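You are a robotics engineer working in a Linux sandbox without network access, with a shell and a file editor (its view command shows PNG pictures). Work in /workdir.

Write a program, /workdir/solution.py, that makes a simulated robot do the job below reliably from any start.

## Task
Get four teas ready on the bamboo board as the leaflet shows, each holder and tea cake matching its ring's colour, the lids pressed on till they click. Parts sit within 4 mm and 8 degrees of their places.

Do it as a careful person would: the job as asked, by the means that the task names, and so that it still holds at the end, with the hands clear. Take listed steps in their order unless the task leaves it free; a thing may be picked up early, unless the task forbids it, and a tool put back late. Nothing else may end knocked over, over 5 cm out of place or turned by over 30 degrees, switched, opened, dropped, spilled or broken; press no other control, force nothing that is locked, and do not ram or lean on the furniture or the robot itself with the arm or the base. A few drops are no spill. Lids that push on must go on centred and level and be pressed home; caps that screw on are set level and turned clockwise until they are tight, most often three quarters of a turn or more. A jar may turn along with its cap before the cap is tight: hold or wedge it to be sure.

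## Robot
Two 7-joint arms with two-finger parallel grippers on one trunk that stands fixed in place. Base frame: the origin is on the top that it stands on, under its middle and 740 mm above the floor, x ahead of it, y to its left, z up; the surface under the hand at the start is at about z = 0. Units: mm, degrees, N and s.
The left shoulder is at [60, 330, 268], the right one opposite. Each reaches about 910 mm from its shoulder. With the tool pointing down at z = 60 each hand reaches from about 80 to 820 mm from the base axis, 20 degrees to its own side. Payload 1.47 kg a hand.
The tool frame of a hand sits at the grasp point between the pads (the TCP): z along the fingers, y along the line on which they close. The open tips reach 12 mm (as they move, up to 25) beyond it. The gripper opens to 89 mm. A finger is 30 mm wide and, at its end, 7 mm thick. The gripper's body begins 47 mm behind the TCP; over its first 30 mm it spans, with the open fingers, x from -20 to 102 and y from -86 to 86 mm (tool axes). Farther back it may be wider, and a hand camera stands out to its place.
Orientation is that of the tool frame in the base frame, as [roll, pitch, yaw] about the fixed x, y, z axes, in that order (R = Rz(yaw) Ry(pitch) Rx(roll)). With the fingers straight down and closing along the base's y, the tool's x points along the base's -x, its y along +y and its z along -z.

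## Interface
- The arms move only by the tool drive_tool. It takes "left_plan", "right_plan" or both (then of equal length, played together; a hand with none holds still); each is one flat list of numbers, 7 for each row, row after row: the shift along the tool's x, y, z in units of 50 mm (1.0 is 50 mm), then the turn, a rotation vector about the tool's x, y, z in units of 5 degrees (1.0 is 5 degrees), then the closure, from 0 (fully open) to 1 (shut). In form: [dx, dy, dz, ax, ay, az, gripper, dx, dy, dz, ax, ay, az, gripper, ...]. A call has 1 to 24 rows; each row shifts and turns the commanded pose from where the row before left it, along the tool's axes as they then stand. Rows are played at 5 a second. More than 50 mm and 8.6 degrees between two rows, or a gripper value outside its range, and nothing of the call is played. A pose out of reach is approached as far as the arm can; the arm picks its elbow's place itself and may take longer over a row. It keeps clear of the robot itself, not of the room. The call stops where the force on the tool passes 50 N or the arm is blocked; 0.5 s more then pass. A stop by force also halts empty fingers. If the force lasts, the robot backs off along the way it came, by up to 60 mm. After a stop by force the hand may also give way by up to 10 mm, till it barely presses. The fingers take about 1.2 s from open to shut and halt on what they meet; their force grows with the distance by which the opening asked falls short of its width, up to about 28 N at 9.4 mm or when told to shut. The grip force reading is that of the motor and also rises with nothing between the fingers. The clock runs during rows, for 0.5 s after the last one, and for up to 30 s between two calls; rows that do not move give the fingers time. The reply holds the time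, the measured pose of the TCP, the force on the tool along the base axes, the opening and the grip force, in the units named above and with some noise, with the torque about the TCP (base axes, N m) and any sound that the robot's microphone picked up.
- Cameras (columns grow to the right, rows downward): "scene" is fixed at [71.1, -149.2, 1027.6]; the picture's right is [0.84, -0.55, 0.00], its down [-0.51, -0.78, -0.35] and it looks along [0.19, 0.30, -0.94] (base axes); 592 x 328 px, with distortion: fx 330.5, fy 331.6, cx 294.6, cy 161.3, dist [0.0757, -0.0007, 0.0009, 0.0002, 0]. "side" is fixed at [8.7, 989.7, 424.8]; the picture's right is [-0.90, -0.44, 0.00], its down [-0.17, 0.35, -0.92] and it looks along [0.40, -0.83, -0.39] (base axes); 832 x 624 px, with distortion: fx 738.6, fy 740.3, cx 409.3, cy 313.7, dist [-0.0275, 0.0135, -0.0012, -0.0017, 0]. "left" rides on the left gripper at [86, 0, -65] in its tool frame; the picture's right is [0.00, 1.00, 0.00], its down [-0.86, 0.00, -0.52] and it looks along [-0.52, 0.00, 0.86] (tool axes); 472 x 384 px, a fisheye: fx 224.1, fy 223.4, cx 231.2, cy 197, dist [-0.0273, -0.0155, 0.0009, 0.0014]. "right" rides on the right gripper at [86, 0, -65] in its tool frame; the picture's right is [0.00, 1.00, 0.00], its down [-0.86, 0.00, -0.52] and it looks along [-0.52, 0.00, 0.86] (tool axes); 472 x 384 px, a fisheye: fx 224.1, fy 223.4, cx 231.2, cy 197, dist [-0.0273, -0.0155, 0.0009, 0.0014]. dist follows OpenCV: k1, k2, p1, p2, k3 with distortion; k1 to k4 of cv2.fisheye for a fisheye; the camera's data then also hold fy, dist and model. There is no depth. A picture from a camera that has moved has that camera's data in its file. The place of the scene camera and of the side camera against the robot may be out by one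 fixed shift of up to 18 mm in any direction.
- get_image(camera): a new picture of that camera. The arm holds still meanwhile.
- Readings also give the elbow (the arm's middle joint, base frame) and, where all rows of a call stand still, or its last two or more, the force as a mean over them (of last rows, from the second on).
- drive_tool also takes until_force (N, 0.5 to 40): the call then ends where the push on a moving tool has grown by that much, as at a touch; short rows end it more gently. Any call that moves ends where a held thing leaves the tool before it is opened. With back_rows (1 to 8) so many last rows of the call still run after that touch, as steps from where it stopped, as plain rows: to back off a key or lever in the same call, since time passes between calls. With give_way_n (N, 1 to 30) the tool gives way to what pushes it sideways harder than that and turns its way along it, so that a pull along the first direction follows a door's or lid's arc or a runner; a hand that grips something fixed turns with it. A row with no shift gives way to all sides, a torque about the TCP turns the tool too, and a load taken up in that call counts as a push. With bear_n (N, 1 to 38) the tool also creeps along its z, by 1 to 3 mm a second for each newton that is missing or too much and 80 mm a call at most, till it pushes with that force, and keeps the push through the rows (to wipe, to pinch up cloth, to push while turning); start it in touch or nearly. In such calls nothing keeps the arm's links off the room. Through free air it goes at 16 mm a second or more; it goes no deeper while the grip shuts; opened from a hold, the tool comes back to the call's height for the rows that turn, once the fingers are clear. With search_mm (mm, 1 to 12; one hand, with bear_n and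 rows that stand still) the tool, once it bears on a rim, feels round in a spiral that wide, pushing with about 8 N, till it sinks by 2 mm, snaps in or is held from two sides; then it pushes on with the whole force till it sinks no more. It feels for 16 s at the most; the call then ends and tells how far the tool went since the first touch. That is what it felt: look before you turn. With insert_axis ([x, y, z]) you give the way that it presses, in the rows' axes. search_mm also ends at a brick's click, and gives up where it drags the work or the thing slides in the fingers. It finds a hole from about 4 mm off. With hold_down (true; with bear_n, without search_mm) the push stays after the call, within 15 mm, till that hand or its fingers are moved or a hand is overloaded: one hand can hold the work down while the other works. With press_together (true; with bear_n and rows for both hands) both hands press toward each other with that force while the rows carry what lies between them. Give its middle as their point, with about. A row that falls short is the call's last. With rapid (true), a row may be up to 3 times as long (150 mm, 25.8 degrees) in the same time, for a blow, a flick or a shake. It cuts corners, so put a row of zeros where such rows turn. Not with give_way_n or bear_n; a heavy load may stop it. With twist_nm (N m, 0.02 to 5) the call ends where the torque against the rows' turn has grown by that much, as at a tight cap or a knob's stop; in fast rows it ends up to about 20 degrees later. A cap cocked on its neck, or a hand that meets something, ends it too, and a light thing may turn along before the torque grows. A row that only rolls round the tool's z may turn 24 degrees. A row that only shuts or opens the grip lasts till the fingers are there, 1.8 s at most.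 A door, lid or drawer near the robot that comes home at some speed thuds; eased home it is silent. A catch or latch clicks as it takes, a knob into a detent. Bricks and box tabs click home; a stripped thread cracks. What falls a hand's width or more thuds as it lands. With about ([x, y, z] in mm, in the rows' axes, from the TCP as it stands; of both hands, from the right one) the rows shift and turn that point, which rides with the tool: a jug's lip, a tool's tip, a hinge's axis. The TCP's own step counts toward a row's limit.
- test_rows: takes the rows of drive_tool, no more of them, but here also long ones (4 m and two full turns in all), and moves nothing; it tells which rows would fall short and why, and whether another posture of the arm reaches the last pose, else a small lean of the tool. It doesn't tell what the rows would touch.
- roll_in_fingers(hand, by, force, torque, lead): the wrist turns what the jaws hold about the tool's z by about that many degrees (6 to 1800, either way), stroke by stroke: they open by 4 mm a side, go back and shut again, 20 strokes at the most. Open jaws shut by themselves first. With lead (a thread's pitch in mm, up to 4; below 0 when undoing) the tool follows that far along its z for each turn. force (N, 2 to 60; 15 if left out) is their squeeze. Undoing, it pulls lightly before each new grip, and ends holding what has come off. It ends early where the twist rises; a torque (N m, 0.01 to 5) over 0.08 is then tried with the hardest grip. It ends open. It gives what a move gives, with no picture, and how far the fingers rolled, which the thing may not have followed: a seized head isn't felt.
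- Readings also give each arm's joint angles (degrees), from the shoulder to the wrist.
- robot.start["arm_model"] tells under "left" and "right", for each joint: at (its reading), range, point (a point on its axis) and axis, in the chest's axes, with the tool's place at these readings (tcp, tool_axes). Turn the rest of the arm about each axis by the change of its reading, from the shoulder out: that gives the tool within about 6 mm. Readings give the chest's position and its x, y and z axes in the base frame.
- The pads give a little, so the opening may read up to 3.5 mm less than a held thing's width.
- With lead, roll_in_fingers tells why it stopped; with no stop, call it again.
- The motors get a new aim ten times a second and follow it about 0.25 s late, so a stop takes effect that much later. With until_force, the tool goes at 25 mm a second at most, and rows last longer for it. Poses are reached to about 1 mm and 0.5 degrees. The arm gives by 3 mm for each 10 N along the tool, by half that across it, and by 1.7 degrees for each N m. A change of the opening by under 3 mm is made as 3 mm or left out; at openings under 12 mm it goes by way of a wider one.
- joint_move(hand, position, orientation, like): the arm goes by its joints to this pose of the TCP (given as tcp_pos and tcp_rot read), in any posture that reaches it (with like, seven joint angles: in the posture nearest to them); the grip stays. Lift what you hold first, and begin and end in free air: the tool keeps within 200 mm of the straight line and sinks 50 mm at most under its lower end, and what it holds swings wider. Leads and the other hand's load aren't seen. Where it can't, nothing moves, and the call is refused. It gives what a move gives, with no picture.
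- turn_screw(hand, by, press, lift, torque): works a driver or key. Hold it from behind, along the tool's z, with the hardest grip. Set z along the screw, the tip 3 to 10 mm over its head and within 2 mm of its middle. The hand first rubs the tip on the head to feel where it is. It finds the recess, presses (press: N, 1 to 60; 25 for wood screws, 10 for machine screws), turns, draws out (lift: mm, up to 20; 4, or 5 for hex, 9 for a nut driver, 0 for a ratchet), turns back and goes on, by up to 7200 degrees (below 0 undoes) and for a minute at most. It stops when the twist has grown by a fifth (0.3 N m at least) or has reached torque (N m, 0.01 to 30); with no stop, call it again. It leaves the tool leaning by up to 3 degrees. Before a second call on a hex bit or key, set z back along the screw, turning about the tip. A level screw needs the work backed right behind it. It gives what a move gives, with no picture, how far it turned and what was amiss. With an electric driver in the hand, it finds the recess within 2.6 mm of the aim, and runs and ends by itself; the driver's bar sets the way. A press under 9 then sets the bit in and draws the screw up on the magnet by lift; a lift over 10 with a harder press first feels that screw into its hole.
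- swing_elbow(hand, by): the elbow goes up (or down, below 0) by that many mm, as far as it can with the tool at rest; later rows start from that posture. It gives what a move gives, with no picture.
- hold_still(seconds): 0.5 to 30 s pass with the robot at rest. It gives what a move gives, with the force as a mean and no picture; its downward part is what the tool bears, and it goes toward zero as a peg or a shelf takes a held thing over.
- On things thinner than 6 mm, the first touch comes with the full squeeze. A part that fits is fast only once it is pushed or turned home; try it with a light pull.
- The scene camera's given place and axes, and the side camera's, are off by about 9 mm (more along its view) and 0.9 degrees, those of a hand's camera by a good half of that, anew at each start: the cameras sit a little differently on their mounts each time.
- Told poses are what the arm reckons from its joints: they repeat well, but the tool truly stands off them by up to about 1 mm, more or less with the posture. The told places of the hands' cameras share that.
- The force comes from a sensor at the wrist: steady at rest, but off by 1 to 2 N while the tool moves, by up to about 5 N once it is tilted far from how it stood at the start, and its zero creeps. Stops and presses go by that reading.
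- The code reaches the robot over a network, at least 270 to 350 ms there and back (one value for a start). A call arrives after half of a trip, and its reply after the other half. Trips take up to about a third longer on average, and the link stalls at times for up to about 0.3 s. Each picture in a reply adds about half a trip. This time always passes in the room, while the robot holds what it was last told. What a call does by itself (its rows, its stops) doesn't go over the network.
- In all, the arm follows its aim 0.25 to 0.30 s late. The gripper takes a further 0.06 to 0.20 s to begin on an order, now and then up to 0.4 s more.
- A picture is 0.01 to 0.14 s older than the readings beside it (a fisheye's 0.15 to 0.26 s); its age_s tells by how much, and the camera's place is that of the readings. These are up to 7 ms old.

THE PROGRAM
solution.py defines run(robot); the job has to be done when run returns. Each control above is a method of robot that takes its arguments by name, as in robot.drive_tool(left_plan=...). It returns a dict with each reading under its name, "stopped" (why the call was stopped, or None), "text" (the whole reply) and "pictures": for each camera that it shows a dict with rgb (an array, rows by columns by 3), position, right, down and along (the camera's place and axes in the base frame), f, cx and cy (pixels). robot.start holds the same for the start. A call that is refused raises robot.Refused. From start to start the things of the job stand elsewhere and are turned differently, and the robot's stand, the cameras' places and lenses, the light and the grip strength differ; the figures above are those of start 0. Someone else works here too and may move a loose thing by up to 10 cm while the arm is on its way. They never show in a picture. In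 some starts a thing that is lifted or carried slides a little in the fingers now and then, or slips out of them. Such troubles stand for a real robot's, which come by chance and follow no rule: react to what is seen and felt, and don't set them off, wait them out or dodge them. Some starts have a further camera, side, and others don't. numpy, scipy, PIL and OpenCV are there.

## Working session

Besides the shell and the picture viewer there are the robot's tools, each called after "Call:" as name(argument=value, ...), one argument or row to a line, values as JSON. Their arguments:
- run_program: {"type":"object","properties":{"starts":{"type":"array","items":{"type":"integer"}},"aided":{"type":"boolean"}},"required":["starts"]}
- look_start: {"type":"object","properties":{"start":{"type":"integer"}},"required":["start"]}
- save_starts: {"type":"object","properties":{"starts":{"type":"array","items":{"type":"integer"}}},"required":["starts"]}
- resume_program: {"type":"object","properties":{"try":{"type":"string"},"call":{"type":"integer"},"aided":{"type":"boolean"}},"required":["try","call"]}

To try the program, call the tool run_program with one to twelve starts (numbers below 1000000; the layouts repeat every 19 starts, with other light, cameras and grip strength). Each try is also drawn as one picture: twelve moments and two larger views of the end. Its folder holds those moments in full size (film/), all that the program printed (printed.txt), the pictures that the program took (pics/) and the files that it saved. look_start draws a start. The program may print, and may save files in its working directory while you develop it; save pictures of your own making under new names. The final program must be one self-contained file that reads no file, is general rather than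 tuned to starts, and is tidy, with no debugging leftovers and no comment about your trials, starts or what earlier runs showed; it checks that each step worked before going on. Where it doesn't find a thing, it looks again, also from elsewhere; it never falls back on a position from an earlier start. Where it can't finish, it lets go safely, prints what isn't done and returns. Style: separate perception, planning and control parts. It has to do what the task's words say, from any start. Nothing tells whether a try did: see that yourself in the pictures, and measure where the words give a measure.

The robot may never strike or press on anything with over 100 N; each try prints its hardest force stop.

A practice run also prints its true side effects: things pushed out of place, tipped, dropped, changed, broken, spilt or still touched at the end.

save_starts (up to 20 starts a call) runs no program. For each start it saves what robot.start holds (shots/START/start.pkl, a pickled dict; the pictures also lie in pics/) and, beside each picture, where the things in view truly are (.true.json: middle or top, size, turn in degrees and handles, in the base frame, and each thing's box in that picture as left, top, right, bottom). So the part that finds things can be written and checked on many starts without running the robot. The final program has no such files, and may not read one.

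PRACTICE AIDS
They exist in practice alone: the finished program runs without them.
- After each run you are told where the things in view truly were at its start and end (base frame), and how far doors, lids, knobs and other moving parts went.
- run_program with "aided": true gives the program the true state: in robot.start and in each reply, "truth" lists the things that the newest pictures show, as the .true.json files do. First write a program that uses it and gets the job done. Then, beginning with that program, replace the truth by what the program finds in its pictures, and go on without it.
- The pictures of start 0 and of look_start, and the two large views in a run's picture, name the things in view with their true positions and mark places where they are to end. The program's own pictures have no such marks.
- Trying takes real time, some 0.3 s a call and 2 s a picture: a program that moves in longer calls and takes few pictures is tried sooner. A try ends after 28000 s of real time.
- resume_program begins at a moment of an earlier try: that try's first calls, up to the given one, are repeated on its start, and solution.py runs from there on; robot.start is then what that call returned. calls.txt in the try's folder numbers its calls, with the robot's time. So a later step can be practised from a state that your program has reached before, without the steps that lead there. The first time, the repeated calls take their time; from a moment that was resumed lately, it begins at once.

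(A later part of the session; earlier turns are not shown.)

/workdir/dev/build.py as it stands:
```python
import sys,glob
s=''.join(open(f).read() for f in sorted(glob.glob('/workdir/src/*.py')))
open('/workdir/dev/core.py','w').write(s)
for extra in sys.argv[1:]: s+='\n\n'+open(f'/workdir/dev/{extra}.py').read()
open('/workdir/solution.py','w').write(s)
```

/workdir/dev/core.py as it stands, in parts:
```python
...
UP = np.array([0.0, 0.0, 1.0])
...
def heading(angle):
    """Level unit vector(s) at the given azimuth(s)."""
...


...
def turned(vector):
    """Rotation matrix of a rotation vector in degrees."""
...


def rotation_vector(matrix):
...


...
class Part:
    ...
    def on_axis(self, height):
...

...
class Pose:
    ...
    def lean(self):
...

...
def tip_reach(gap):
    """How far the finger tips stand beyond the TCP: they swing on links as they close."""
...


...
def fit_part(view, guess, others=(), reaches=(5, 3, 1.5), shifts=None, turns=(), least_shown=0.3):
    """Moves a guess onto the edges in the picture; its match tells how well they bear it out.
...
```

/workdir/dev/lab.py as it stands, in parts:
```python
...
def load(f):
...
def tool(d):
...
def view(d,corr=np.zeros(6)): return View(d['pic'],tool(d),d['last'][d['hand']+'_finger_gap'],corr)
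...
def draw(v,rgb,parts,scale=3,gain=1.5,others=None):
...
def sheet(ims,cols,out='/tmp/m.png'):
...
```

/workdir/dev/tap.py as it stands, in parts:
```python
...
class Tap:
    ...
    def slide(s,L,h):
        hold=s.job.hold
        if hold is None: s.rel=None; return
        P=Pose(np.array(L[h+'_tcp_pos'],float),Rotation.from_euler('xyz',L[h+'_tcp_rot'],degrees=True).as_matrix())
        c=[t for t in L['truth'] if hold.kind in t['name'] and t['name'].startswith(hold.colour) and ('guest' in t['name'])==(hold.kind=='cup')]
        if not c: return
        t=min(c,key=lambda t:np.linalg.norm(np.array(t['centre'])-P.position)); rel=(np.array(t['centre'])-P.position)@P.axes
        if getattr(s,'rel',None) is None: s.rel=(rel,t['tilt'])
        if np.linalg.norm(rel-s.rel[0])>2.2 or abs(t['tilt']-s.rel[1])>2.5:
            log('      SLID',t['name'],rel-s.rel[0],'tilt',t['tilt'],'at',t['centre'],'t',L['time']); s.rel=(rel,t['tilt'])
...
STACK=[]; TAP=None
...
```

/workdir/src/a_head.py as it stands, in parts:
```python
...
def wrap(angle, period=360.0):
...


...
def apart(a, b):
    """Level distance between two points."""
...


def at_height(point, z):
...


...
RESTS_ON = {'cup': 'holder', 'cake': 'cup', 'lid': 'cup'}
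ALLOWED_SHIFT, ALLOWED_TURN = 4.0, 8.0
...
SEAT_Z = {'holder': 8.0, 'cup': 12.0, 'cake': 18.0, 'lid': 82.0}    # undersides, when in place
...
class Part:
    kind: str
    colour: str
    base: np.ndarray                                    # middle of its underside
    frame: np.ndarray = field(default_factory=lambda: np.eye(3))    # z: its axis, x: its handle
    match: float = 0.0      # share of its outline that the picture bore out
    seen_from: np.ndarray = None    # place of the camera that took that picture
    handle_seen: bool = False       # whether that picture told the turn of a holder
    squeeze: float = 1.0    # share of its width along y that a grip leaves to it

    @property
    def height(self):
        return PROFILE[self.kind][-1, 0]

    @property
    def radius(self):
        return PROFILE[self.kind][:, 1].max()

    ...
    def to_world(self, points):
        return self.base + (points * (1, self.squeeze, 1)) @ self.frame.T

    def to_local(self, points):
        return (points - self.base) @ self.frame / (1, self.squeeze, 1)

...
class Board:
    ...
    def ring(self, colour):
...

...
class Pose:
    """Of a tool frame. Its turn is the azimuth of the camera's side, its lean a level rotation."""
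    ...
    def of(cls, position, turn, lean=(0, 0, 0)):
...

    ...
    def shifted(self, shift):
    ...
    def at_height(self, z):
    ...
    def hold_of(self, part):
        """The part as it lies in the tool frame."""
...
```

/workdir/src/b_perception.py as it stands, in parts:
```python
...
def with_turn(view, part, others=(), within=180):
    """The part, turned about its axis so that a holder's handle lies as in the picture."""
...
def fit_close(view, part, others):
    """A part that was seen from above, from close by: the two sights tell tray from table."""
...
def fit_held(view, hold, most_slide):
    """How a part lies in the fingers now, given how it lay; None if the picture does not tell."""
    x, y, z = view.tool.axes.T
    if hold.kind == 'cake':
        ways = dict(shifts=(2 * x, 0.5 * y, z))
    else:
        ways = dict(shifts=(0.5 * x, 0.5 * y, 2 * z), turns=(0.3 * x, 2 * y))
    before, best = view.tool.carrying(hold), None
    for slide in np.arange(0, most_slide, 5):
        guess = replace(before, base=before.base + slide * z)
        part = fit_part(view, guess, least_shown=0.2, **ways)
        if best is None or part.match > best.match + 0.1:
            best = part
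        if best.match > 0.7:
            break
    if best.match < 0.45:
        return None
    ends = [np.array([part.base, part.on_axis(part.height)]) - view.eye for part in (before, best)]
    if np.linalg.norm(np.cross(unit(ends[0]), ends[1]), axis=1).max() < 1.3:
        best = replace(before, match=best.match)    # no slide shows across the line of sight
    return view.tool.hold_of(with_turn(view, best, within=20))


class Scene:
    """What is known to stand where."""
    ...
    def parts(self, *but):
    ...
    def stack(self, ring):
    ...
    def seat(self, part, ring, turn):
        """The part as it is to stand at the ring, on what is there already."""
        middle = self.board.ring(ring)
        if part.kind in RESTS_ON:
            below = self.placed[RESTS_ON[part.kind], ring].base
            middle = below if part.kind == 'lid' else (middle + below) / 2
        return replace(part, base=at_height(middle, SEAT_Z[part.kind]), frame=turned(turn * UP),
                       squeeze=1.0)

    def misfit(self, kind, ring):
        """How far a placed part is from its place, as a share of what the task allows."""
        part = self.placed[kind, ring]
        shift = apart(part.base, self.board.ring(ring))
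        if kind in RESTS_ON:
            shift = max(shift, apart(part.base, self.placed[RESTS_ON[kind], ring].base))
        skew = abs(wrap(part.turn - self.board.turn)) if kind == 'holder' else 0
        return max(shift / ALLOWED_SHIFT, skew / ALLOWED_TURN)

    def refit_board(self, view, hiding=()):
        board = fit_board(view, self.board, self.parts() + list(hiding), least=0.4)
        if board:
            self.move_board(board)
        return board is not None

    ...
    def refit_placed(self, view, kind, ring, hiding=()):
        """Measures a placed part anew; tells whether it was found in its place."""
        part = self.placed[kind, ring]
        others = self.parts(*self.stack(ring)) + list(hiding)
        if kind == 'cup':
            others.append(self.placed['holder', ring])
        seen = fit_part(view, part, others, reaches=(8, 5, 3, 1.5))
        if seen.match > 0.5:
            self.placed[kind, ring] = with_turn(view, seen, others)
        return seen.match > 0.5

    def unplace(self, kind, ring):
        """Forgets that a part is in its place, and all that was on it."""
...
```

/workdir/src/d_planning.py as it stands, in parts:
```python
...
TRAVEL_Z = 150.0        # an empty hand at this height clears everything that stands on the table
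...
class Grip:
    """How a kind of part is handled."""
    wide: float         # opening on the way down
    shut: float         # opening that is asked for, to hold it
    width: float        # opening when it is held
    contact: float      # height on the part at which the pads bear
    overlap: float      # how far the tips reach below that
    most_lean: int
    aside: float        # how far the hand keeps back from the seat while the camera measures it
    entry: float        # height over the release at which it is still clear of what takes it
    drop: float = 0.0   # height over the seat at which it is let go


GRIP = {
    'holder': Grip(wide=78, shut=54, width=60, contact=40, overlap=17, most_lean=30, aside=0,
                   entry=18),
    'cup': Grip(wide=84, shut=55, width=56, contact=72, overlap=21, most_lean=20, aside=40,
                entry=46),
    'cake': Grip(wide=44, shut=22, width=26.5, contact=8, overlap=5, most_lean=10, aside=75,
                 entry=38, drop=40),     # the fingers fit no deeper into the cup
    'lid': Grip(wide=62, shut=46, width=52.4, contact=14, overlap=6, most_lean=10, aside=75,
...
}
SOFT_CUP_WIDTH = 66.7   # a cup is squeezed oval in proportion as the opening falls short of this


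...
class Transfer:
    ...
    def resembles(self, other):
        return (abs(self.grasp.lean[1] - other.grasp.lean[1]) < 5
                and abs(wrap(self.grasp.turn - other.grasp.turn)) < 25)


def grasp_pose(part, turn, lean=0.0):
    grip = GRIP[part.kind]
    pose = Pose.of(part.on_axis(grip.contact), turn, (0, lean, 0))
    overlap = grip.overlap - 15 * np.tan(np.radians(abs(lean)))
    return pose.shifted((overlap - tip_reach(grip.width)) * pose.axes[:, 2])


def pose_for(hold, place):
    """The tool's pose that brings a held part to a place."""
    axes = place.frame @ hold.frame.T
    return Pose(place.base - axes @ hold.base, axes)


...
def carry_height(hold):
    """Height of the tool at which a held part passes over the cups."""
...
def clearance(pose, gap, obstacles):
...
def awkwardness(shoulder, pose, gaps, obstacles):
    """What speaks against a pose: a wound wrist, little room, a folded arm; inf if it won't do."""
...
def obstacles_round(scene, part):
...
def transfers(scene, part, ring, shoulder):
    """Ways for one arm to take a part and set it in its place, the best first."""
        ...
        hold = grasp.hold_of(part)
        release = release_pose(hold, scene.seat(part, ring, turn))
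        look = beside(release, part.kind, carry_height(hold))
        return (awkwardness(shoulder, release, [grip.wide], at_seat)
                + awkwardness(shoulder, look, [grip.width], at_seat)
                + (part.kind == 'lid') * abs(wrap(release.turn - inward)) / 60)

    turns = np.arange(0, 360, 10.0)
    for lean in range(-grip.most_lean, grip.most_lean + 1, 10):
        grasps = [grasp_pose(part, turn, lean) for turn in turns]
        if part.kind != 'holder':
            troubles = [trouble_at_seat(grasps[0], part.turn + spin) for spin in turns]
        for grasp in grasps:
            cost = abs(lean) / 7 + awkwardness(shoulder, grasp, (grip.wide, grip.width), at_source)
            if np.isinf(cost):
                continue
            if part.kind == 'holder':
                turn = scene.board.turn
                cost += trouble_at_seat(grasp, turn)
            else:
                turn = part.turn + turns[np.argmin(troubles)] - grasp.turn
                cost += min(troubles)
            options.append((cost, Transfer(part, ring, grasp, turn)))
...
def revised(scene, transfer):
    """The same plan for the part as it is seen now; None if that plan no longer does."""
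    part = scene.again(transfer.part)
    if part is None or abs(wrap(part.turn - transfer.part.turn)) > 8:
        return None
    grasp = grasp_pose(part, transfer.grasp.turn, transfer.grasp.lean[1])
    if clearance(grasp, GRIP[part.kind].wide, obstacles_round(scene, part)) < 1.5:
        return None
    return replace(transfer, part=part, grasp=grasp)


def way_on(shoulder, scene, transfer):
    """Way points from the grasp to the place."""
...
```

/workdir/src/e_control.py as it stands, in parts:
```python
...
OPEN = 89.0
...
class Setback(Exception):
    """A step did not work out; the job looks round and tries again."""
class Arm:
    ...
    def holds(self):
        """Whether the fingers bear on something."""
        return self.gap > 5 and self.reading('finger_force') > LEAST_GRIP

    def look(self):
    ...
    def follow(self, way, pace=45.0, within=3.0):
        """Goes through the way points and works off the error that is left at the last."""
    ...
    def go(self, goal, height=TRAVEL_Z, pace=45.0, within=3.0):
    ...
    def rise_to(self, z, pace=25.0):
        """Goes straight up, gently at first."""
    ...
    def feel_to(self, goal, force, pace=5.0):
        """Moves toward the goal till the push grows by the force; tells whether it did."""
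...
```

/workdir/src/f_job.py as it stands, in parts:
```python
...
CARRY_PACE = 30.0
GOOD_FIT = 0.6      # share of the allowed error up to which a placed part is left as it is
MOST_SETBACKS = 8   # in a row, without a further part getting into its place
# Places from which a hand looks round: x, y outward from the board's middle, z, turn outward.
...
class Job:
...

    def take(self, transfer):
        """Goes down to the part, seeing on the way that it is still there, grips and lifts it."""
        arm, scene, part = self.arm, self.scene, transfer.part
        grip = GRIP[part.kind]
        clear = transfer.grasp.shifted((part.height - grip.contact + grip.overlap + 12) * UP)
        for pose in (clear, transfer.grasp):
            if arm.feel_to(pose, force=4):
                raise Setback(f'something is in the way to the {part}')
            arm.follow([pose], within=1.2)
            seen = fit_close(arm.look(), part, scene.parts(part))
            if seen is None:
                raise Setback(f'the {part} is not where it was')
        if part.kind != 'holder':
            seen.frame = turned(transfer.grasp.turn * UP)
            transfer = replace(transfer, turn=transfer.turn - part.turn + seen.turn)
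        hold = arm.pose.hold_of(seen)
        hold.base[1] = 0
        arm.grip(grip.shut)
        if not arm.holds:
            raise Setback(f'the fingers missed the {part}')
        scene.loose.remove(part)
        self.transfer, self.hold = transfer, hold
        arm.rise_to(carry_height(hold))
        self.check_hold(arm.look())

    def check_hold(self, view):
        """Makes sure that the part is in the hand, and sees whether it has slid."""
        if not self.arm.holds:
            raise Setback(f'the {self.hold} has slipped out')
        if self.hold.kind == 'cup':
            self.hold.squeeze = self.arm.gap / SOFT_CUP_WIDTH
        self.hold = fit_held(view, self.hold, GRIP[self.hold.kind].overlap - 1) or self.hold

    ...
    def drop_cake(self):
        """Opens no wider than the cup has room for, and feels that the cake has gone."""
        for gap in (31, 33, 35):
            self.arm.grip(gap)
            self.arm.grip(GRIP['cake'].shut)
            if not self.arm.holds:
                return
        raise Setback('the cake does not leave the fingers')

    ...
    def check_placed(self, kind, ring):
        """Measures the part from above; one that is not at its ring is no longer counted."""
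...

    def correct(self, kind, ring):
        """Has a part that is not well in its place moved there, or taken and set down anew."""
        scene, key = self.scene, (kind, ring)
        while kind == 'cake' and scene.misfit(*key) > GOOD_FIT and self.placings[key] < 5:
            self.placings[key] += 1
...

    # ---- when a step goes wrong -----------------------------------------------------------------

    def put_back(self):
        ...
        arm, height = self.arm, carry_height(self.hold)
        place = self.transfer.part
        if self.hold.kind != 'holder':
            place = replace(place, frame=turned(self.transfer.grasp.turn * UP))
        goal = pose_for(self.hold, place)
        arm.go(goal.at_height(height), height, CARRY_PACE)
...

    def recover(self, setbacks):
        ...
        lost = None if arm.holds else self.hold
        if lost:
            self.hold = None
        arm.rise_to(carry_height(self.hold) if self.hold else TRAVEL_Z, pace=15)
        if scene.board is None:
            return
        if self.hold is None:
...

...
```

View /workdir/runs/018_start24/film.png

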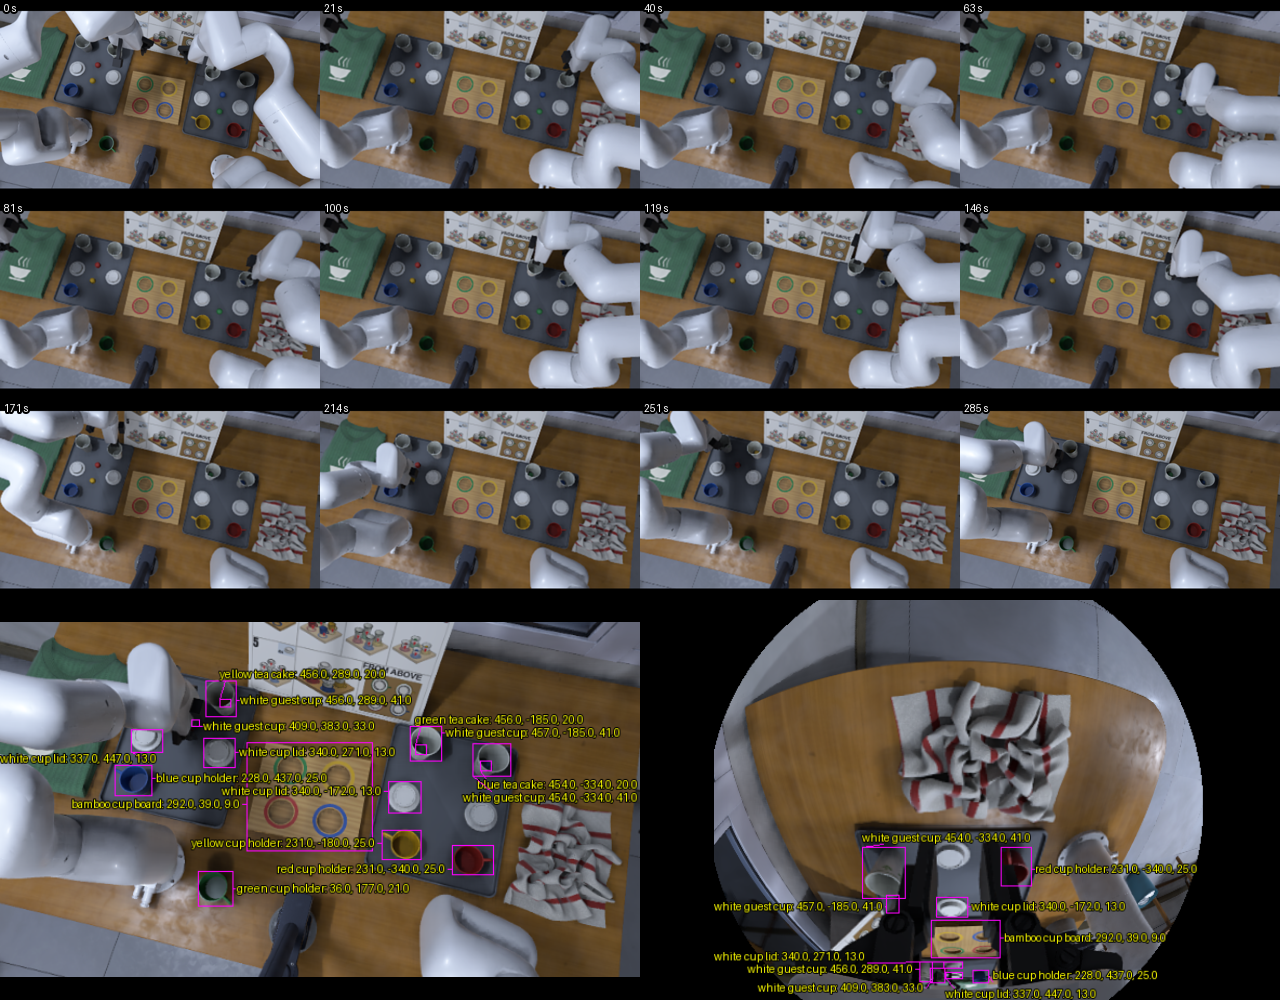

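```bash
cd /workdir
cat > dev/t22.py <<'E'
from lab import *
ims=[]
for s in (2,3,5,7,12,16):
    corr={}
    for f in sorted(glob.glob(f'runs/016_start{s}/v*.pkl'))[:30]:
        d=load(f); corr[d['hand']]=d['corr']
    for f in sorted(glob.glob(f'runs/018_start{s}/v*.pkl')):
        d=load(f); v=view(d,corr[d['hand']]); T=v.tool
        t=min((t for t in d['truth'] if 'guest' in t['name']),key=lambda t:np.linalg.norm(t['centre']-T.position))
        roll=T.lean[0]; side=np.sign(roll); out=side*heading(T.turn-90)
        wall=T.position-(9-tip_reach(6))*T.axes[:,2]
        g=Part('cup','white',wall-28.8*out-62*UP,turned(T.turn*UP))
        x,y,z=T.axes.T
        p=fit_part(v,g,least_shown=.2,shifts=(1.5*x,1*y,2*z),turns=(2*x,2*y))
        pv=p.on_axis(37)-t['centre']; lv=rotation_vector(g.frame.T@p.frame)
        print(s,f[-20:-10],f'roll {roll:.1f} match {p.match:.2f} err',pv@T.axes,'moved',(p.on_axis(62)-g.on_axis(62))@T.axes*(1,side,1),f'tilt {p.tilt:.1f} true {t["tilt"]}',lv*(side,1,1),'total',round(abs(roll)+side*lv[0]*-1,1))
        if len(ims)<6 and s in(2,5) and f[-18] in '025': ims.append(cv2.resize(draw(v,d['pic']['rgb'],[p],2),None,fx=.7,fy=.7))
sheet(ims[:4],2)
E
python3 dev/t22.py
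```

```text
2 v000_right roll 8.9 match 0.72 err [-0.42  0.45  0.49] moved [-0.7   0.88  1.97] tilt 2.0 true 2 [-1.99 -0.09 -0.01] total 10.9
2 v001_right roll 10.0 match 0.70 err [-0.75  0.9   0.69] moved [-0.89  0.84 -2.78] tilt 1.2 true 1 [-1.03  0.67  0.12] total 11.0
2 v002_right roll -9.1 match 0.57 err [-0.61  0.89 -0.25] moved [-0.45  0.1   0.34] tilt 1.8 true 2 [-1.58 -0.8   0.12] total 10.7
2 v003_right roll -10.1 match 0.72 err [ 1.98 -1.07 -2.26] moved [ 1.39  2.36 -0.1 ] tilt 4.4 true 4 [-4.32 -0.93  0.17] total 14.4
2 /v004_left roll 9.0 match 0.88 err [-0.55 -0.16 -0.13] moved [-0.19  0.96 -0.27] tilt 2.0 true 2 [-1.97  0.24  0.03] total 11.0
2 /v005_left roll 9.8 match 0.90 err [-0.03 -0.16 -0.53] moved [-0.22  0.95  0.56] tilt 1.0 true 1 [-1.01 -0.01  0.  ] total 10.8
2 /v006_left roll 9.1 match 0.88 err [-0.02  0.01  0.1 ] moved [-0.44  0.3   1.41] tilt 1.4 true 2 [-1.3   0.55  0.09] total 10.4
2 /v007_left roll 9.7 match 0.87 err [-0.55 -0.27  0.62] moved [-0.56  0.29  1.5 ] tilt 1.6 true 2 [-1.6   0.12  0.02] total 11.3
3 v000_right roll 8.8 match 0.57 err [ 0.46 -0.48 -0.76] moved [-0.09  1.54  0.48] tilt 2.5 true 2 [-2.47 -0.25 -0.03] total 11.3
3 v001_right roll 10.2 match 0.62 err [-0.65 -0.76  0.86] moved [-1.31  0.61  1.92] tilt 1.3 true 2 [-1.31  0.31  0.06] total 11.5
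3 v002_right roll 8.9 match 0.45 err [-0.78 -0.76  1.23] moved [-1.16  0.44  2.  ] tilt 2.3 true 2 [-2.17 -0.74 -0.1 ] total 11.1
3 v003_right roll 10.0 match 0.47 err [ 2.15  0.26 -1.46] moved [ 1.84  1.33 -1.24] tilt 3.2 true 1 [-2.93 -1.27 -0.22] total 12.9
3 /v004_left roll 9.5 match 0.90 err [-0.06  0.17 -0.03] moved [-0.87  0.75 -0.59] tilt 1.2 true 2 [-1.2  -0.13 -0.02] total 10.7
3 /v005_left roll 9.9 match 0.92 err [-0.52  0.48 -0.7 ] moved [-0.3   1.44 -0.7 ] tilt 0.3 true 1 [-0.31  0.06  0.01] total 10.2
3 /v006_left roll -9.0 match 0.83 err [-1.23 -0.31 -0.08] moved [-0.8   0.83  0.18] tilt 2.0 true 2 [-2.01  0.17 -0.02] total 11.0
3 /v007_left roll -9.8 match 0.86 err [ 0.32 -0.2  -1.78] moved [ 0.05  1.28 -0.59] tilt 0.6 true 2 [-0.55  0.29 -0.05] total 10.3
5 v000_right roll 9.2 match 0.73 err [-0.62  0.26  0.5 ] moved [-0.64  0.61  2.01] tilt 2.1 true 3 [-2.09 -0.23 -0.03] total 11.3
5 v001_right roll -10.2 match 0.71 err [-0.16 -0.23  0.23] moved [-0.55  0.69  1.25] tilt 1.4 true 2 [-1.4  -0.28  0.05] total 11.6
5 v002_right roll -9.0 match 0.71 err [ 0.31 -0.33 -0.14] moved [-0.41  0.63  1.67] tilt 1.9 true 2 [-1.72 -0.77  0.12] total 10.7
5 v003_right roll 10.0 match 0.70 err [-0.19 -0.01  0.45] moved [-0.71  0.46  0.14] tilt 1.0 true 1 [-0.99 -0.32 -0.06] total 11.0
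5 /v004_left roll -8.9 match 0.81 err [-0.67  0.71 -1.18] moved [0.1  0.73 0.75] tilt 2.1 true 3 [-2.08  0.19 -0.02] total 11.0
5 /v005_left roll -10.1 match 0.75 err [-0.19  0.79 -1.46] moved [ 0.13  0.21 -0.24] tilt 1.1 true 2 [-1.06  0.36 -0.07] total 11.2
5 /v006_left roll 8.7 match 0.85 err [-0.44  0.25 -0.29] moved [-0.55  0.84  1.28] tilt 2.8 true 3 [-2.79 -0.05 -0.02] total 11.5
5 /v007_left roll -9.8 match 0.81 err [ 0.3   0.19 -0.86] moved [ 0.14  0.43 -0.1 ] tilt 1.2 true 2 [-1.2   0.23 -0.04] total 11.0
7 v000_right roll 9.1 match 0.75 err [-1.04  0.08 -0.31] moved [-0.63  0.72  1.96] tilt 2.0 true 2 [-2.02  0.04  0.01] total 11.1
7 v001_right roll 9.8 match 0.55 err [-2.   -0.49  0.45] moved [-1.45  0.62  1.25] tilt 1.8 true 2 [-1.77  0.02  0.01] total 11.6
7 v002_right roll -9.0 match 0.62 err [-1.55  0.79  0.39] moved [-0.84  0.7   1.61] tilt 1.9 true 2 [-1.94 -0.14  0.01] total 10.9
7 v003_right roll 10.3 match 0.70 err [-1.07  0.7   0.56] moved [-1.47  0.98  1.1 ] tilt 0.8 true 1 [-0.5  -0.61 -0.11] total 10.8
7 /v004_left roll 9.2 match 0.89 err [-0.22  0.22 -0.63] moved [0.07 0.93 0.82] tilt 2.1 true 2 [-2.02  0.37  0.06] total 11.2
7 /v005_left roll 10.1 match 0.90 err [-0.1   0.44  0.27] moved [-0.35  1.05  0.74] tilt 1.0 true 1 [-0.95 -0.11 -0.02] total 11.0
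7 /v006_left roll 9.2 match 0.86 err [-0.6   0.27  0.32] moved [-0.6   0.76  1.51] tilt 2.1 true 2 [-2.14 -0.15 -0.03] total 11.3
7 /v007_left roll -10.2 match 0.86 err [-0.1   0.23 -0.04] moved [-0.43  0.99 -0.49] tilt 0.6 true 1 [-0.64 -0.01  0.  ] total 10.8
12 v000_right roll 9.0 match 0.74 err [-0.82  0.42  1.08] moved [-1.25  0.64  1.29] tilt 2.3 true 2 [-2.25 -0.21 -0.03] total 11.2
12 v001_right roll -10.1 match 0.62 err [-1.43  0.25 -0.07] moved [-1.53  0.5   0.78] tilt 0.9 true 1 [-0.88  0.   -0.  ] total 11.0
12 v002_right roll 8.9 match 0.63 err [-1.58 -0.35  1.15] moved [-1.67  0.82  2.02] tilt 2.4 true 2 [-2.29 -0.54 -0.07] total 11.2
12 v003_right roll 10.1 match 0.56 err [-1.18 -0.12  0.14] moved [-1.75  0.32  1.16] tilt 1.3 true 1 [-1.17  0.63  0.11] total 11.3
12 /v004_left roll 9.1 match 0.84 err [-0.97 -0.31 -0.22] moved [-0.9   0.55  1.4 ] tilt 1.7 true 2 [-1.69 -0.32 -0.04] total 10.8
12 /v005_left roll 9.7 match 0.82 err [-0.95  0.45  0.64] moved [-1.01  0.44  1.82] tilt 1.4 true 2 [-1.35 -0.51 -0.09] total 11.0
12 /v006_left roll -8.8 match 0.80 err [ 0.52 -0.08 -1.42] moved [ 0.16  0.93 -0.22] tilt 1.7 true 2 [-1.65 -0.33  0.05] total 10.5
12 /v007_left roll -10.1 match 0.85 err [ 0.79 -0.5  -1.02] moved [ 0.3   0.94 -0.42] tilt 0.7 true 1 [-0.69 -0.12  0.02] total 10.8
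16 v000_right roll -9.0 match 0.66 err [-0.64  0.24  1.22] moved [-1.31  0.56  2.45] tilt 2.2 true 2 [-2.12 -0.64  0.1 ] total 11.1
16 v001_right roll 9.9 match 0.80 err [-0.55  0.7   0.78] moved [-0.63  0.63  1.57] tilt 1.0 true 1 [-0.91  0.28  0.05] total 10.8
16 v002_right roll -8.9 match 0.64 err [0.58 0.42 0.41] moved [-0.64  0.69  2.  ] tilt 2.3 true 2 [-2.22 -0.73  0.11] total 11.1
16 v003_right roll 9.8 match 0.60 err [-0.19  0.1   1.56] moved [-0.86  0.97  1.27] tilt 0.9 true 1 [-0.9  -0.13 -0.02] total 10.7
16 /v004_left roll -8.7 match 0.67 err [ 0.28  0.72 -0.97] moved [ 0.11  0.25 -0.27] tilt 2.6 true 3 [-2.51  0.73 -0.11] total 11.2
16 /v005_left roll 9.6 match 0.92 err [-0.21  0.3  -0.35] moved [-0.17  1.24  0.46] tilt 1.6 true 2 [-1.58  0.13  0.03] total 11.2
16 /v006_left roll 9.0 match 0.92 err [-0.96  0.23 -0.22] moved [-0.18  0.92  1.33] tilt 2.3 true 2 [-2.27 -0.06 -0.01] total 11.3
16 /v007_left roll 10.1 match 0.90 err [-0.07 -0.36  0.1 ] moved [-0.57  0.5   0.94] tilt 1.3 true 1 [-1.27  0.39  0.07] total 11.4
```

View /tmp/m.png

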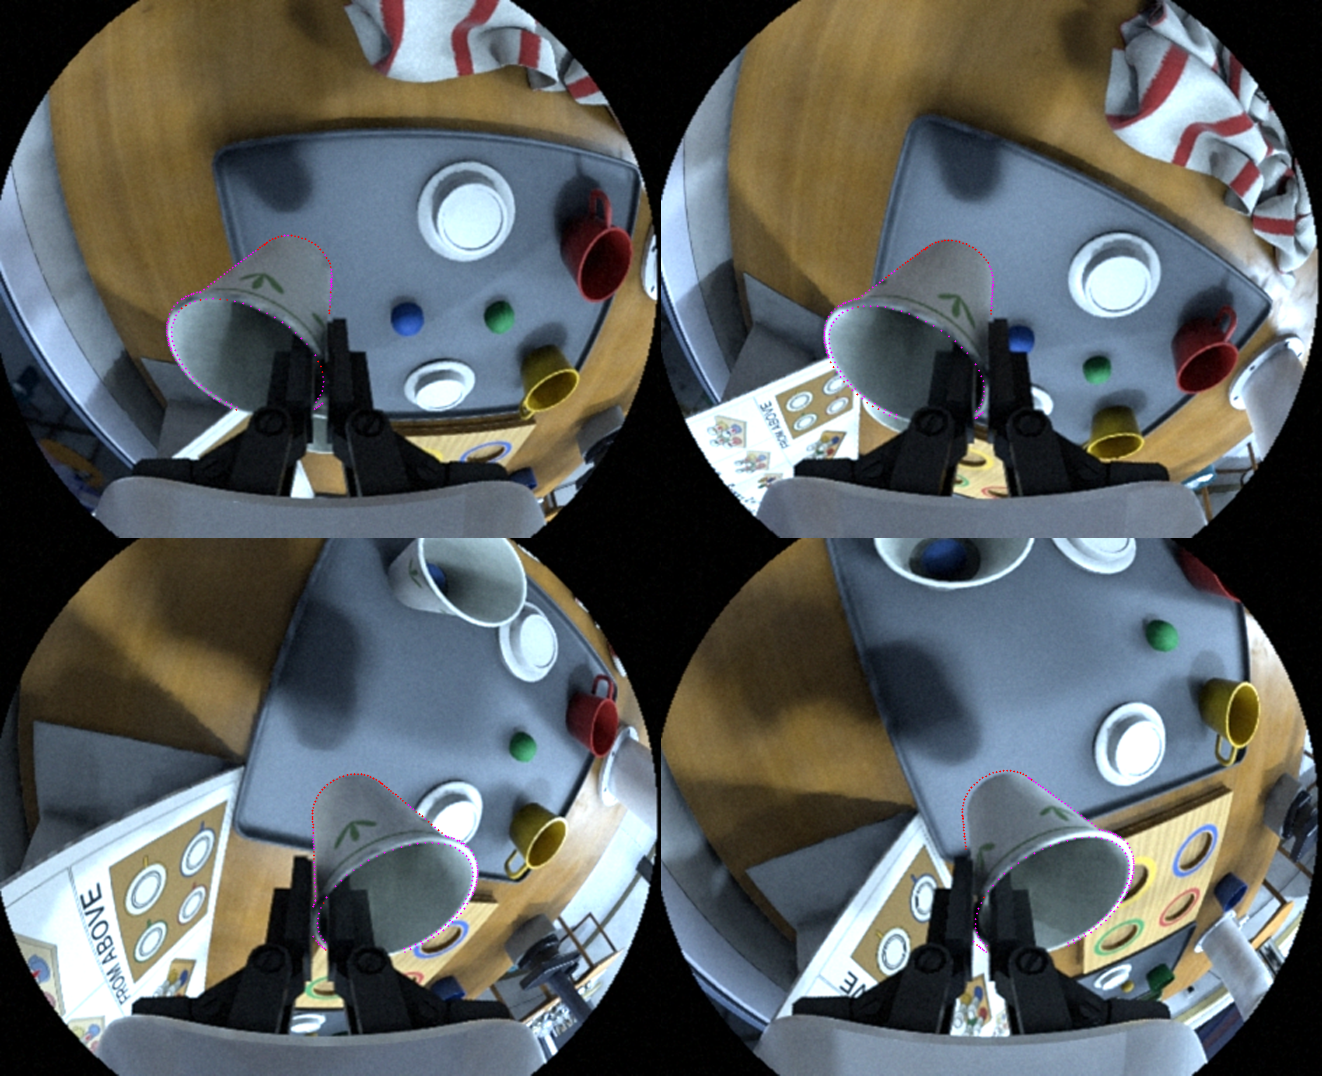

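```bash
cd /workdir; cp -r src /tmp/src_v016; python3 - <<'E'
import re
def sub(f,a,b,n=1):
    s=open(f).read(); assert s.count(a)>=1,(f,a); open(f,'w').write(s.replace(a,b) if n==0 else s.replace(a,b,n))
A='src/a_head.py'; B='src/b_perception.py'; D='src/d_planning.py'; E='src/e_control.py'; F='src/f_job.py'
sub(A,"    squeeze: float = 1.0    # share of its width along y that a grip leaves to it\n","")
sub(A,"self.base + (points * (1, self.squeeze, 1)) @ self.frame.T","self.base + points @ self.frame.T")
sub(A,"(points - self.base) @ self.frame / (1, self.squeeze, 1)","(points - self.base) @ self.frame")
sub(B,"""        ways = dict(shifts=(0.5 * x, 0.5 * y, 2 * z), turns=(0.3 * x, 2 * y))
""","""        rocking = 1.5 if hold.kind == 'cup' else 0.3
        ways = dict(shifts=(0.5 * x, 0.5 * y, 2 * z), turns=(rocking * x, 2 * y))
""")
sub(B,"""        middle = self.board.ring(ring)
        if part.kind in RESTS_ON:
            below = self.placed[RESTS_ON[part.kind], ring].base
            middle = below if part.kind == 'lid' else (middle + below) / 2
        return replace(part, base=at_height(middle, SEAT_Z[part.kind]), frame=turned(turn * UP),
                       squeeze=1.0)
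""","""        middle = self.board.ring(ring)
        if part.kind in RESTS_ON:
            below = self.placed[RESTS_ON[part.kind], ring].base
            middle = (middle + below) / 2 if part.kind == 'cup' else below
        return replace(part, base=at_height(middle, SEAT_Z[part.kind]), frame=turned(turn * UP))

    def best_middle(self, ring):
        \"\"\"Where the cup has to stand for it and its cake to be nearest to their places.\"\"\"
        holder, cup, cake = self.stack(ring)[:3]
        return (2 * self.board.ring(ring) + holder.base + cup.base - cake.base) / 3

    def move_cup(self, ring, middle):
        \"\"\"Notes that a cup now stands there, with all that is in it and on it.\"\"\"
        shift = at_height(middle - self.placed['cup', ring].base, 0)
        for part in self.stack(ring)[1:]:
            part.base = part.base + shift
""")
sub(B,"""        if seen.match > 0.5:
            self.placed[kind, ring] = with_turn(view, seen, others)
""","""        if seen.match > 0.5:
            if kind in ('cup', 'lid'):
                self.move_cup(ring, seen.base)
            self.placed[kind, ring] = with_turn(view, seen, others)
""")
sub(D,"""    drop: float = 0.0   # height over the seat at which it is let go
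""","""    drop: float = 0.0   # height over the seat at which it is let go
    off_axis: float = 0.0   # of a part that is pinched by its wall: where, and how steep that is
    slope: float = 0.0
""")
sub(D,"""    'cup': Grip(wide=84, shut=55, width=56, contact=72, overlap=21, most_lean=20, aside=40,
                entry=46),
""","""    'cup': Grip(wide=24, shut=0, width=6, contact=62, overlap=9, most_lean=10, aside=40,
                entry=46, off_axis=28.1, slope=11),     # a squeeze across it would crush it
""")
sub(D,"entry=38, drop=40),","entry=23, drop=55),")
sub(D,"SOFT_CUP_WIDTH = 66.7   # a cup is squeezed oval in proportion as the opening falls short of this\n","")
sub(D,"""        return (abs(self.grasp.lean[1] - other.grasp.lean[1]) < 5
""","""        return (np.linalg.norm(self.grasp.lean - other.grasp.lean) < 5
""")
sub(D,"""def grasp_pose(part, turn, lean=0.0):
    grip = GRIP[part.kind]
    pose = Pose.of(part.on_axis(grip.contact), turn, (0, lean, 0))
    overlap = grip.overlap - 15 * np.tan(np.radians(abs(lean)))
""","""def grasp_leans(kind):
    grip = GRIP[kind]
    return [(roll, pitch, 0) for roll in {grip.slope, -grip.slope}
            for pitch in range(-grip.most_lean, grip.most_lean + 1, 10)]


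def grasp_pose(part, turn, lean):
    grip = GRIP[part.kind]
    to_wall = grip.off_axis * np.sign(lean[0]) * heading(turn - 90)
    pose = Pose.of(part.on_axis(grip.contact) + to_wall, turn, lean)
    overlap = grip.overlap - 15 * np.tan(np.radians(abs(lean[1])))
""")
sub(D,"for lean in range(-grip.most_lean, grip.most_lean + 1, 10):\n        grasps","for lean in grasp_leans(part.kind):\n        grasps")
sub(D,"""            cost = abs(lean) / 7 + awkwardness(shoulder, grasp, (grip.wide, grip.width), at_source)
""","""            cost = awkwardness(shoulder, grasp, (grip.wide, grip.width), at_source)
            cost += abs(lean[1]) / 7
""")
sub(D,"""    grasp = grasp_pose(part, transfer.grasp.turn, transfer.grasp.lean[1])
    if clearance(grasp, GRIP[part.kind].wide, obstacles_round(scene, part)) < 1.5:
        return None
    return replace(transfer, part=part, grasp=grasp)
""","""    transfer = transfer.aimed_at(part)
    room = clearance(transfer.grasp, GRIP[part.kind].wide, obstacles_round(scene, part))
    return transfer if room > 1.5 else None
""")
sub(D,"""                and abs(wrap(self.grasp.turn - other.grasp.turn)) < 25)
""","""                and abs(wrap(self.grasp.turn - other.grasp.turn)) < 25)

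    def aimed_at(self, part):
        return replace(self, part=part, grasp=grasp_pose(part, self.grasp.turn, self.grasp.lean))
""")
sub(F,"""        clear = transfer.grasp.shifted((part.height - grip.contact + grip.overlap + 12) * UP)
        for pose in (clear, transfer.grasp):
            if arm.feel_to(pose, force=4):
                raise Setback(f'something is in the way to the {part}')
            arm.follow([pose], within=1.2)
            seen = fit_close(arm.look(), part, scene.parts(part))
            if seen is None:
                raise Setback(f'the {part} is not where it was')
        if part.kind != 'holder':
            seen.frame = turned(transfer.grasp.turn * UP)
            transfer = replace(transfer, turn=transfer.turn - part.turn + seen.turn)
        hold = arm.pose.hold_of(seen)
        hold.base[1] = 0
        arm.grip(grip.shut)
""","""        for height in (part.height - grip.contact + grip.overlap + 12, 0):
            pose = transfer.grasp.shifted(height * UP)
            if arm.feel_to(pose, force=4):
                raise Setback(f'something is in the way to the {part}')
            arm.follow([pose], within=1.2)
            seen = fit_close(arm.look(), transfer.part, scene.parts(part))
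            if seen is None:
                raise Setback(f'the {part} is not where it was')
            transfer = transfer.aimed_at(seen)
        hold = hold_after_grip(transfer, arm.pose)
        arm.grip(grip.shut)
""")
sub(D,"""def pose_for(hold, place):""","""def hold_after_grip(transfer, tool):
    \"\"\"How the part will lie in the tool frame, once the fingers have drawn it to their middle.\"\"\"
    hold, planned = tool.hold_of(transfer.part), transfer.grasp.hold_of(transfer.part)
    hold.base[1] = planned.base[1]
    return planned if GRIP[hold.kind].off_axis else hold


def pose_for(hold, place):""")
sub(F,"""        if self.hold.kind == 'cup':
            self.hold.squeeze = self.arm.gap / SOFT_CUP_WIDTH
""","")
sub(F,"""        place = self.transfer.part
        if self.hold.kind != 'holder':
            place = replace(place, frame=turned(self.transfer.grasp.turn * UP))
""","""        place = self.transfer.part
""")
sub(F,"for gap in (31, 33, 35):","for gap in (32, 35):")
sub(E,"return self.gap > 5 and","return self.gap > 2.5 and")
E
grep -n "most_slide\|overlap" src/*.py | head -20; grep -h "gap [0-9]\.[0-9] " runs/016_start0/log.txt | head -5
```

```text
src/b_perception.py:427:def overlap(a, b):
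src/b_perception.py:440:            if view.share_of(colour, inside) < 0.2 or any(overlap(part, p) for p in others):
src/b_perception.py:451:def fit_held(view, hold, most_slide):
src/b_perception.py:460:    for slide in np.arange(0, most_slide, 5):
src/d_planning.py:43:    overlap: float      # how far the tips reach below that
src/d_planning.py:53:    'holder': Grip(wide=78, shut=54, width=60, contact=40, overlap=17, most_lean=30, aside=0,
src/d_planning.py:55:    'cup': Grip(wide=24, shut=0, width=6, contact=62, overlap=9, most_lean=10, aside=40,
src/d_planning.py:57:    'cake': Grip(wide=44, shut=22, width=26.5, contact=8, overlap=5, most_lean=10, aside=75,
src/d_planning.py:59:    'lid': Grip(wide=62, shut=46, width=52.4, contact=14, overlap=6, most_lean=10, aside=75,
src/d_planning.py:89:    overlap = grip.overlap - 15 * np.tan(np.radians(abs(lean[1])))
src/d_planning.py:90:    return pose.shifted((overlap - tip_reach(grip.width)) * pose.axes[:, 2])
src/f_job.py:132:        for height in (part.height - grip.contact + grip.overlap + 12, 0):
src/f_job.py:154:        self.hold = fit_held(view, self.hold, GRIP[self.hold.kind].overlap - 1) or self.hold
      drive left 3  [230.8, 267.7, 148.8] F [-0.1, 0.4, -0.3] gap 0.0 22.4 t 551.8  
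      drive left 12 {'until_force': 4} [202.3, 199.0, 66.2] F [-0.3, 0.3, -0.1] gap 0.0 22.8 t 557.2  
      drive left 8 {'until_force': 3} [202.9, 198.7, 61.1] F [-0.3, 0.5, 1.0] gap 0.0 21.9 t 559.7 stopped in row 8 (left hand): the force on the tool changed by as much as was asked; the commanded pose now li 
      drive left 3  [254.3, 135.0, 149.2] F [-0.1, 1.0, -0.4] gap 0.0 21.4 t 627.4  
      drive left 12 {'until_force': 4} [310.2, 90.1, 66.7] F [0.1, 0.5, -0.1] gap 0.0 21.5 t 632.5  
```

```bash
cd /workdir; python3 - <<'E'
def sub(f,a,b,n=1):
    s=open(f).read(); assert s.count(a)>=1,(f,a); open(f,'w').write(s.replace(a,b) if n==0 else s.replace(a,b,n))
A='src/a_head.py'; B='src/b_perception.py'; D='src/d_planning.py'; E='src/e_control.py'; F='src/f_job.py'
sub(B,"""    def refit_board(self, view, hiding=()):""","""    def avoidable_misfit(self, kind, ring):
        \"\"\"As much of that as moving this part could mend; a lid is moved with its cup.\"\"\"
        part = self.placed[kind, ring]
        if kind == 'holder':
            return self.misfit(kind, ring)
        best = self.best_middle(ring) if kind == 'lid' else self.seat(part, ring, 0).base
        return apart(part.base, best) / ALLOWED_SHIFT

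    def refit_board(self, view, hiding=()):""")
sub(F,"GOOD_FIT = 0.6      # share of the allowed error up to which a placed part is left as it is\n",
"# Share of the allowed error up to which a placed part is left as it is.\nGOOD_FIT = {'holder': 0.6, 'cup': 0.6, 'cake': 0.45, 'lid': 0.45}\nMOST_PLACINGS = 4\n")
s=open(F).read()
a=s.index("    def correct(self, kind, ring):"); b=s.index("    # ---- when a step goes wrong")
s=s[:a]+'''    def centre_cup(self, ring):
        """Takes a closed cup by its lid, lifts it a little and sets it down in the middle."""
        arm, scene, grip = self.arm, self.scene, GRIP['lid']
        lid = scene.placed['lid', ring]
        transfer = Transfer(lid, ring, grasp_pose(lid, arm.aim.turn, (0, 0, 0)), lid.turn)
        arm.gap_asked = grip.wide
        arm.go(transfer.grasp.at_height(TRAVEL_Z))
        transfer = self.descend(transfer)
        place = replace(lid, base=at_height(scene.best_middle(ring), lid.base[2]))
        goal = pose_for(hold_after_grip(transfer, arm.pose), place)
        arm.grip(grip.shut)
        arm.follow([arm.aim.shifted(3 * UP), goal.shifted(3 * UP)], pace=2, within=0.9)
        arm.feel_to(goal.shifted(-3 * UP), force=2, pace=1.2)
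        arm.grip(grip.wide)
        arm.rise_to(TRAVEL_Z)

    def correct(self, kind, ring):
        """Has a part that is not well in its place moved there, or taken and set down anew."""
        scene, key = self.scene, (kind, ring)
        centre = {'cake': self.centre_cake, 'lid': self.centre_cup}.get(kind)
        while scene.avoidable_misfit(*key) > GOOD_FIT[kind] and self.placings[key] < MOST_PLACINGS:
            if centre is None:
                scene.loose.append(scene.placed.pop(key))
                return
            self.placings[key] += 1
            centre(ring)
            self.check_placed(*key)

'''+s[b:]
a=s.index("    def take(self, transfer):"); b=s.index("    def check_hold(")
s=s[:a]+'''    def descend(self, transfer):
        """Goes down to the part, seeing on the way that it is still there; gives the plan anew."""
        arm, part = self.arm, transfer.part
        others = self.scene.parts(part, *self.scene.stack(transfer.ring))
        for height in (reach_in(part) + 12, 0):
            pose = transfer.grasp.shifted(height * UP)
            if arm.feel_to(pose, force=4):
                raise Setback(f'something is in the way to the {part}')
            arm.follow([pose], within=1.2)
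            seen = fit_close(arm.look(), transfer.part, others)
            if seen is None:
                raise Setback(f'the {part} is not where it was')
            transfer = transfer.aimed_at(seen)
        return transfer

    def take(self, transfer):
        arm, part = self.arm, transfer.part
        transfer = self.descend(transfer)
        hold = hold_after_grip(transfer, arm.pose)
        arm.grip(GRIP[part.kind].shut)
        if not arm.holds:
            raise Setback(f'the fingers missed the {part}')
        self.scene.loose.remove(part)
        self.transfer, self.hold = transfer, hold
        arm.rise_to(carry_height(hold))
        self.check_hold(arm.look())

'''+s[b:]
open(F,'w').write(s)
sub(F,"GRIP[self.hold.kind].overlap - 1)","reach_in(self.hold) - 3)")
sub(D,"def grasp_leans(kind):",'''def reach_in(part):
    """How far the finger tips reach below the top of a part."""
    grip = GRIP[part.kind]
    return part.height - grip.contact + grip.overlap


def grasp_leans(kind):''')
sub(F,"""        if lost:
            self.hold = None
""","""        if lost:
            self.hold = None
        if arm.holds and not self.hold:
            arm.grip(min(arm.gap + 16, OPEN))
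""")
sub('dev/tap.py',"'SLID',t['name']","'SLID',t['name']") if 0 else 0
sub('dev/tap.py',"        if getattr(s,'rel',None) is None:","        if np.linalg.norm(rel)>130 or (hold.kind=='lid' and getattr(s,'rel',None) is None and np.linalg.norm(rel-hold.base)>14): return\n        if hold.kind=='lid' and getattr(s,'rel',None) is None and not STACK[-1:]==['take']: return\n        if getattr(s,'rel',None) is None:")
sub('dev/tap.py',"if np.linalg.norm(rel-s.rel[0])>2.2 or abs(t['tilt']-s.rel[1])>2.5:","if STACK[-1:]!=['drop_cake'] and (np.linalg.norm(rel-s.rel[0])>2.5 or abs(t['tilt']-s.rel[1])>2.5):")
E
python3 dev/build.py tap; python3 -c "
import sys; sys.path.insert(0,'dev')
from lab import *
d=load(sorted(glob.glob('runs/016_start0/v04[1-3]*'))[0]); s=pickle.loads(d['scene'])
sc=Scene(); sc.board=Board(**s['board']); mk=lambda p:Part(**{k:v for k,v in p.items() if k!='squeeze'}); sc.loose=[mk(p) for p in s['loose']]; sc.placed={k:mk(p) for k,p in s['placed'].items()}
for c in [p for p in sc.loose if p.kind=='cup']:
  t0=time.time(); sh=np.array([60,330*np.sign(c.base[1]-40),0]); T=transfers(sc,c,'green',sh); t=T[0]; r=way_on(sh,sc,t)[-1]
  print(c.base,len(T),t.grasp.position,round(t.grasp.turn),t.grasp.lean,'->',r.position,round(r.turn),r.lean,time.time()-t0)
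"
```

```text
[ 451.64 -231.44    4.  ] 186 [ 457.04 -262.05   81.38] 10 [11.  0. -0.] -> [335.77 183.81  89.38] 60 [11.  0.  0.] 0.9595823287963867
[451.01 -80.12   4.  ] 168 [431.02 -56.3   81.38] 40 [-11.   0.  -0.] -> [279.63 209.99  89.38] 70 [-11.   0.  -0.] 0.652031421661377
[450.7  515.76   4.  ] 186 [435.15 542.68  81.38] 30 [-11.   0.  -0.] -> [319.48 228.57  89.38] -20 [-11.   0.  -0.] 0.6289012432098389
[450.71 365.79   4.  ] 168 [445.31 396.41  81.38] 10 [-11.  -0.  -0.] -> [319.48 228.57  89.38] -20 [-11.   0.  -0.] 0.6425707340240479
```

```bash
cd /workdir; sed -i 's/        others = self.scene.parts(part, \*self.scene.stack(transfer.ring))\n//' src/f_job.py; python3 - <<'E'
F='src/f_job.py'; s=open(F).read()
s=s.replace("        others = self.scene.parts(part, *self.scene.stack(transfer.ring))\n","").replace("fit_close(arm.look(), transfer.part, others)","fit_close(arm.look(), transfer.part, self.scene.parts(part))")
open(F,'w').write(s)
E
python3 dev/build.py tap; python3 -m pyflakes dev/core.py 2>/dev/null
```

```text
(no output)
```

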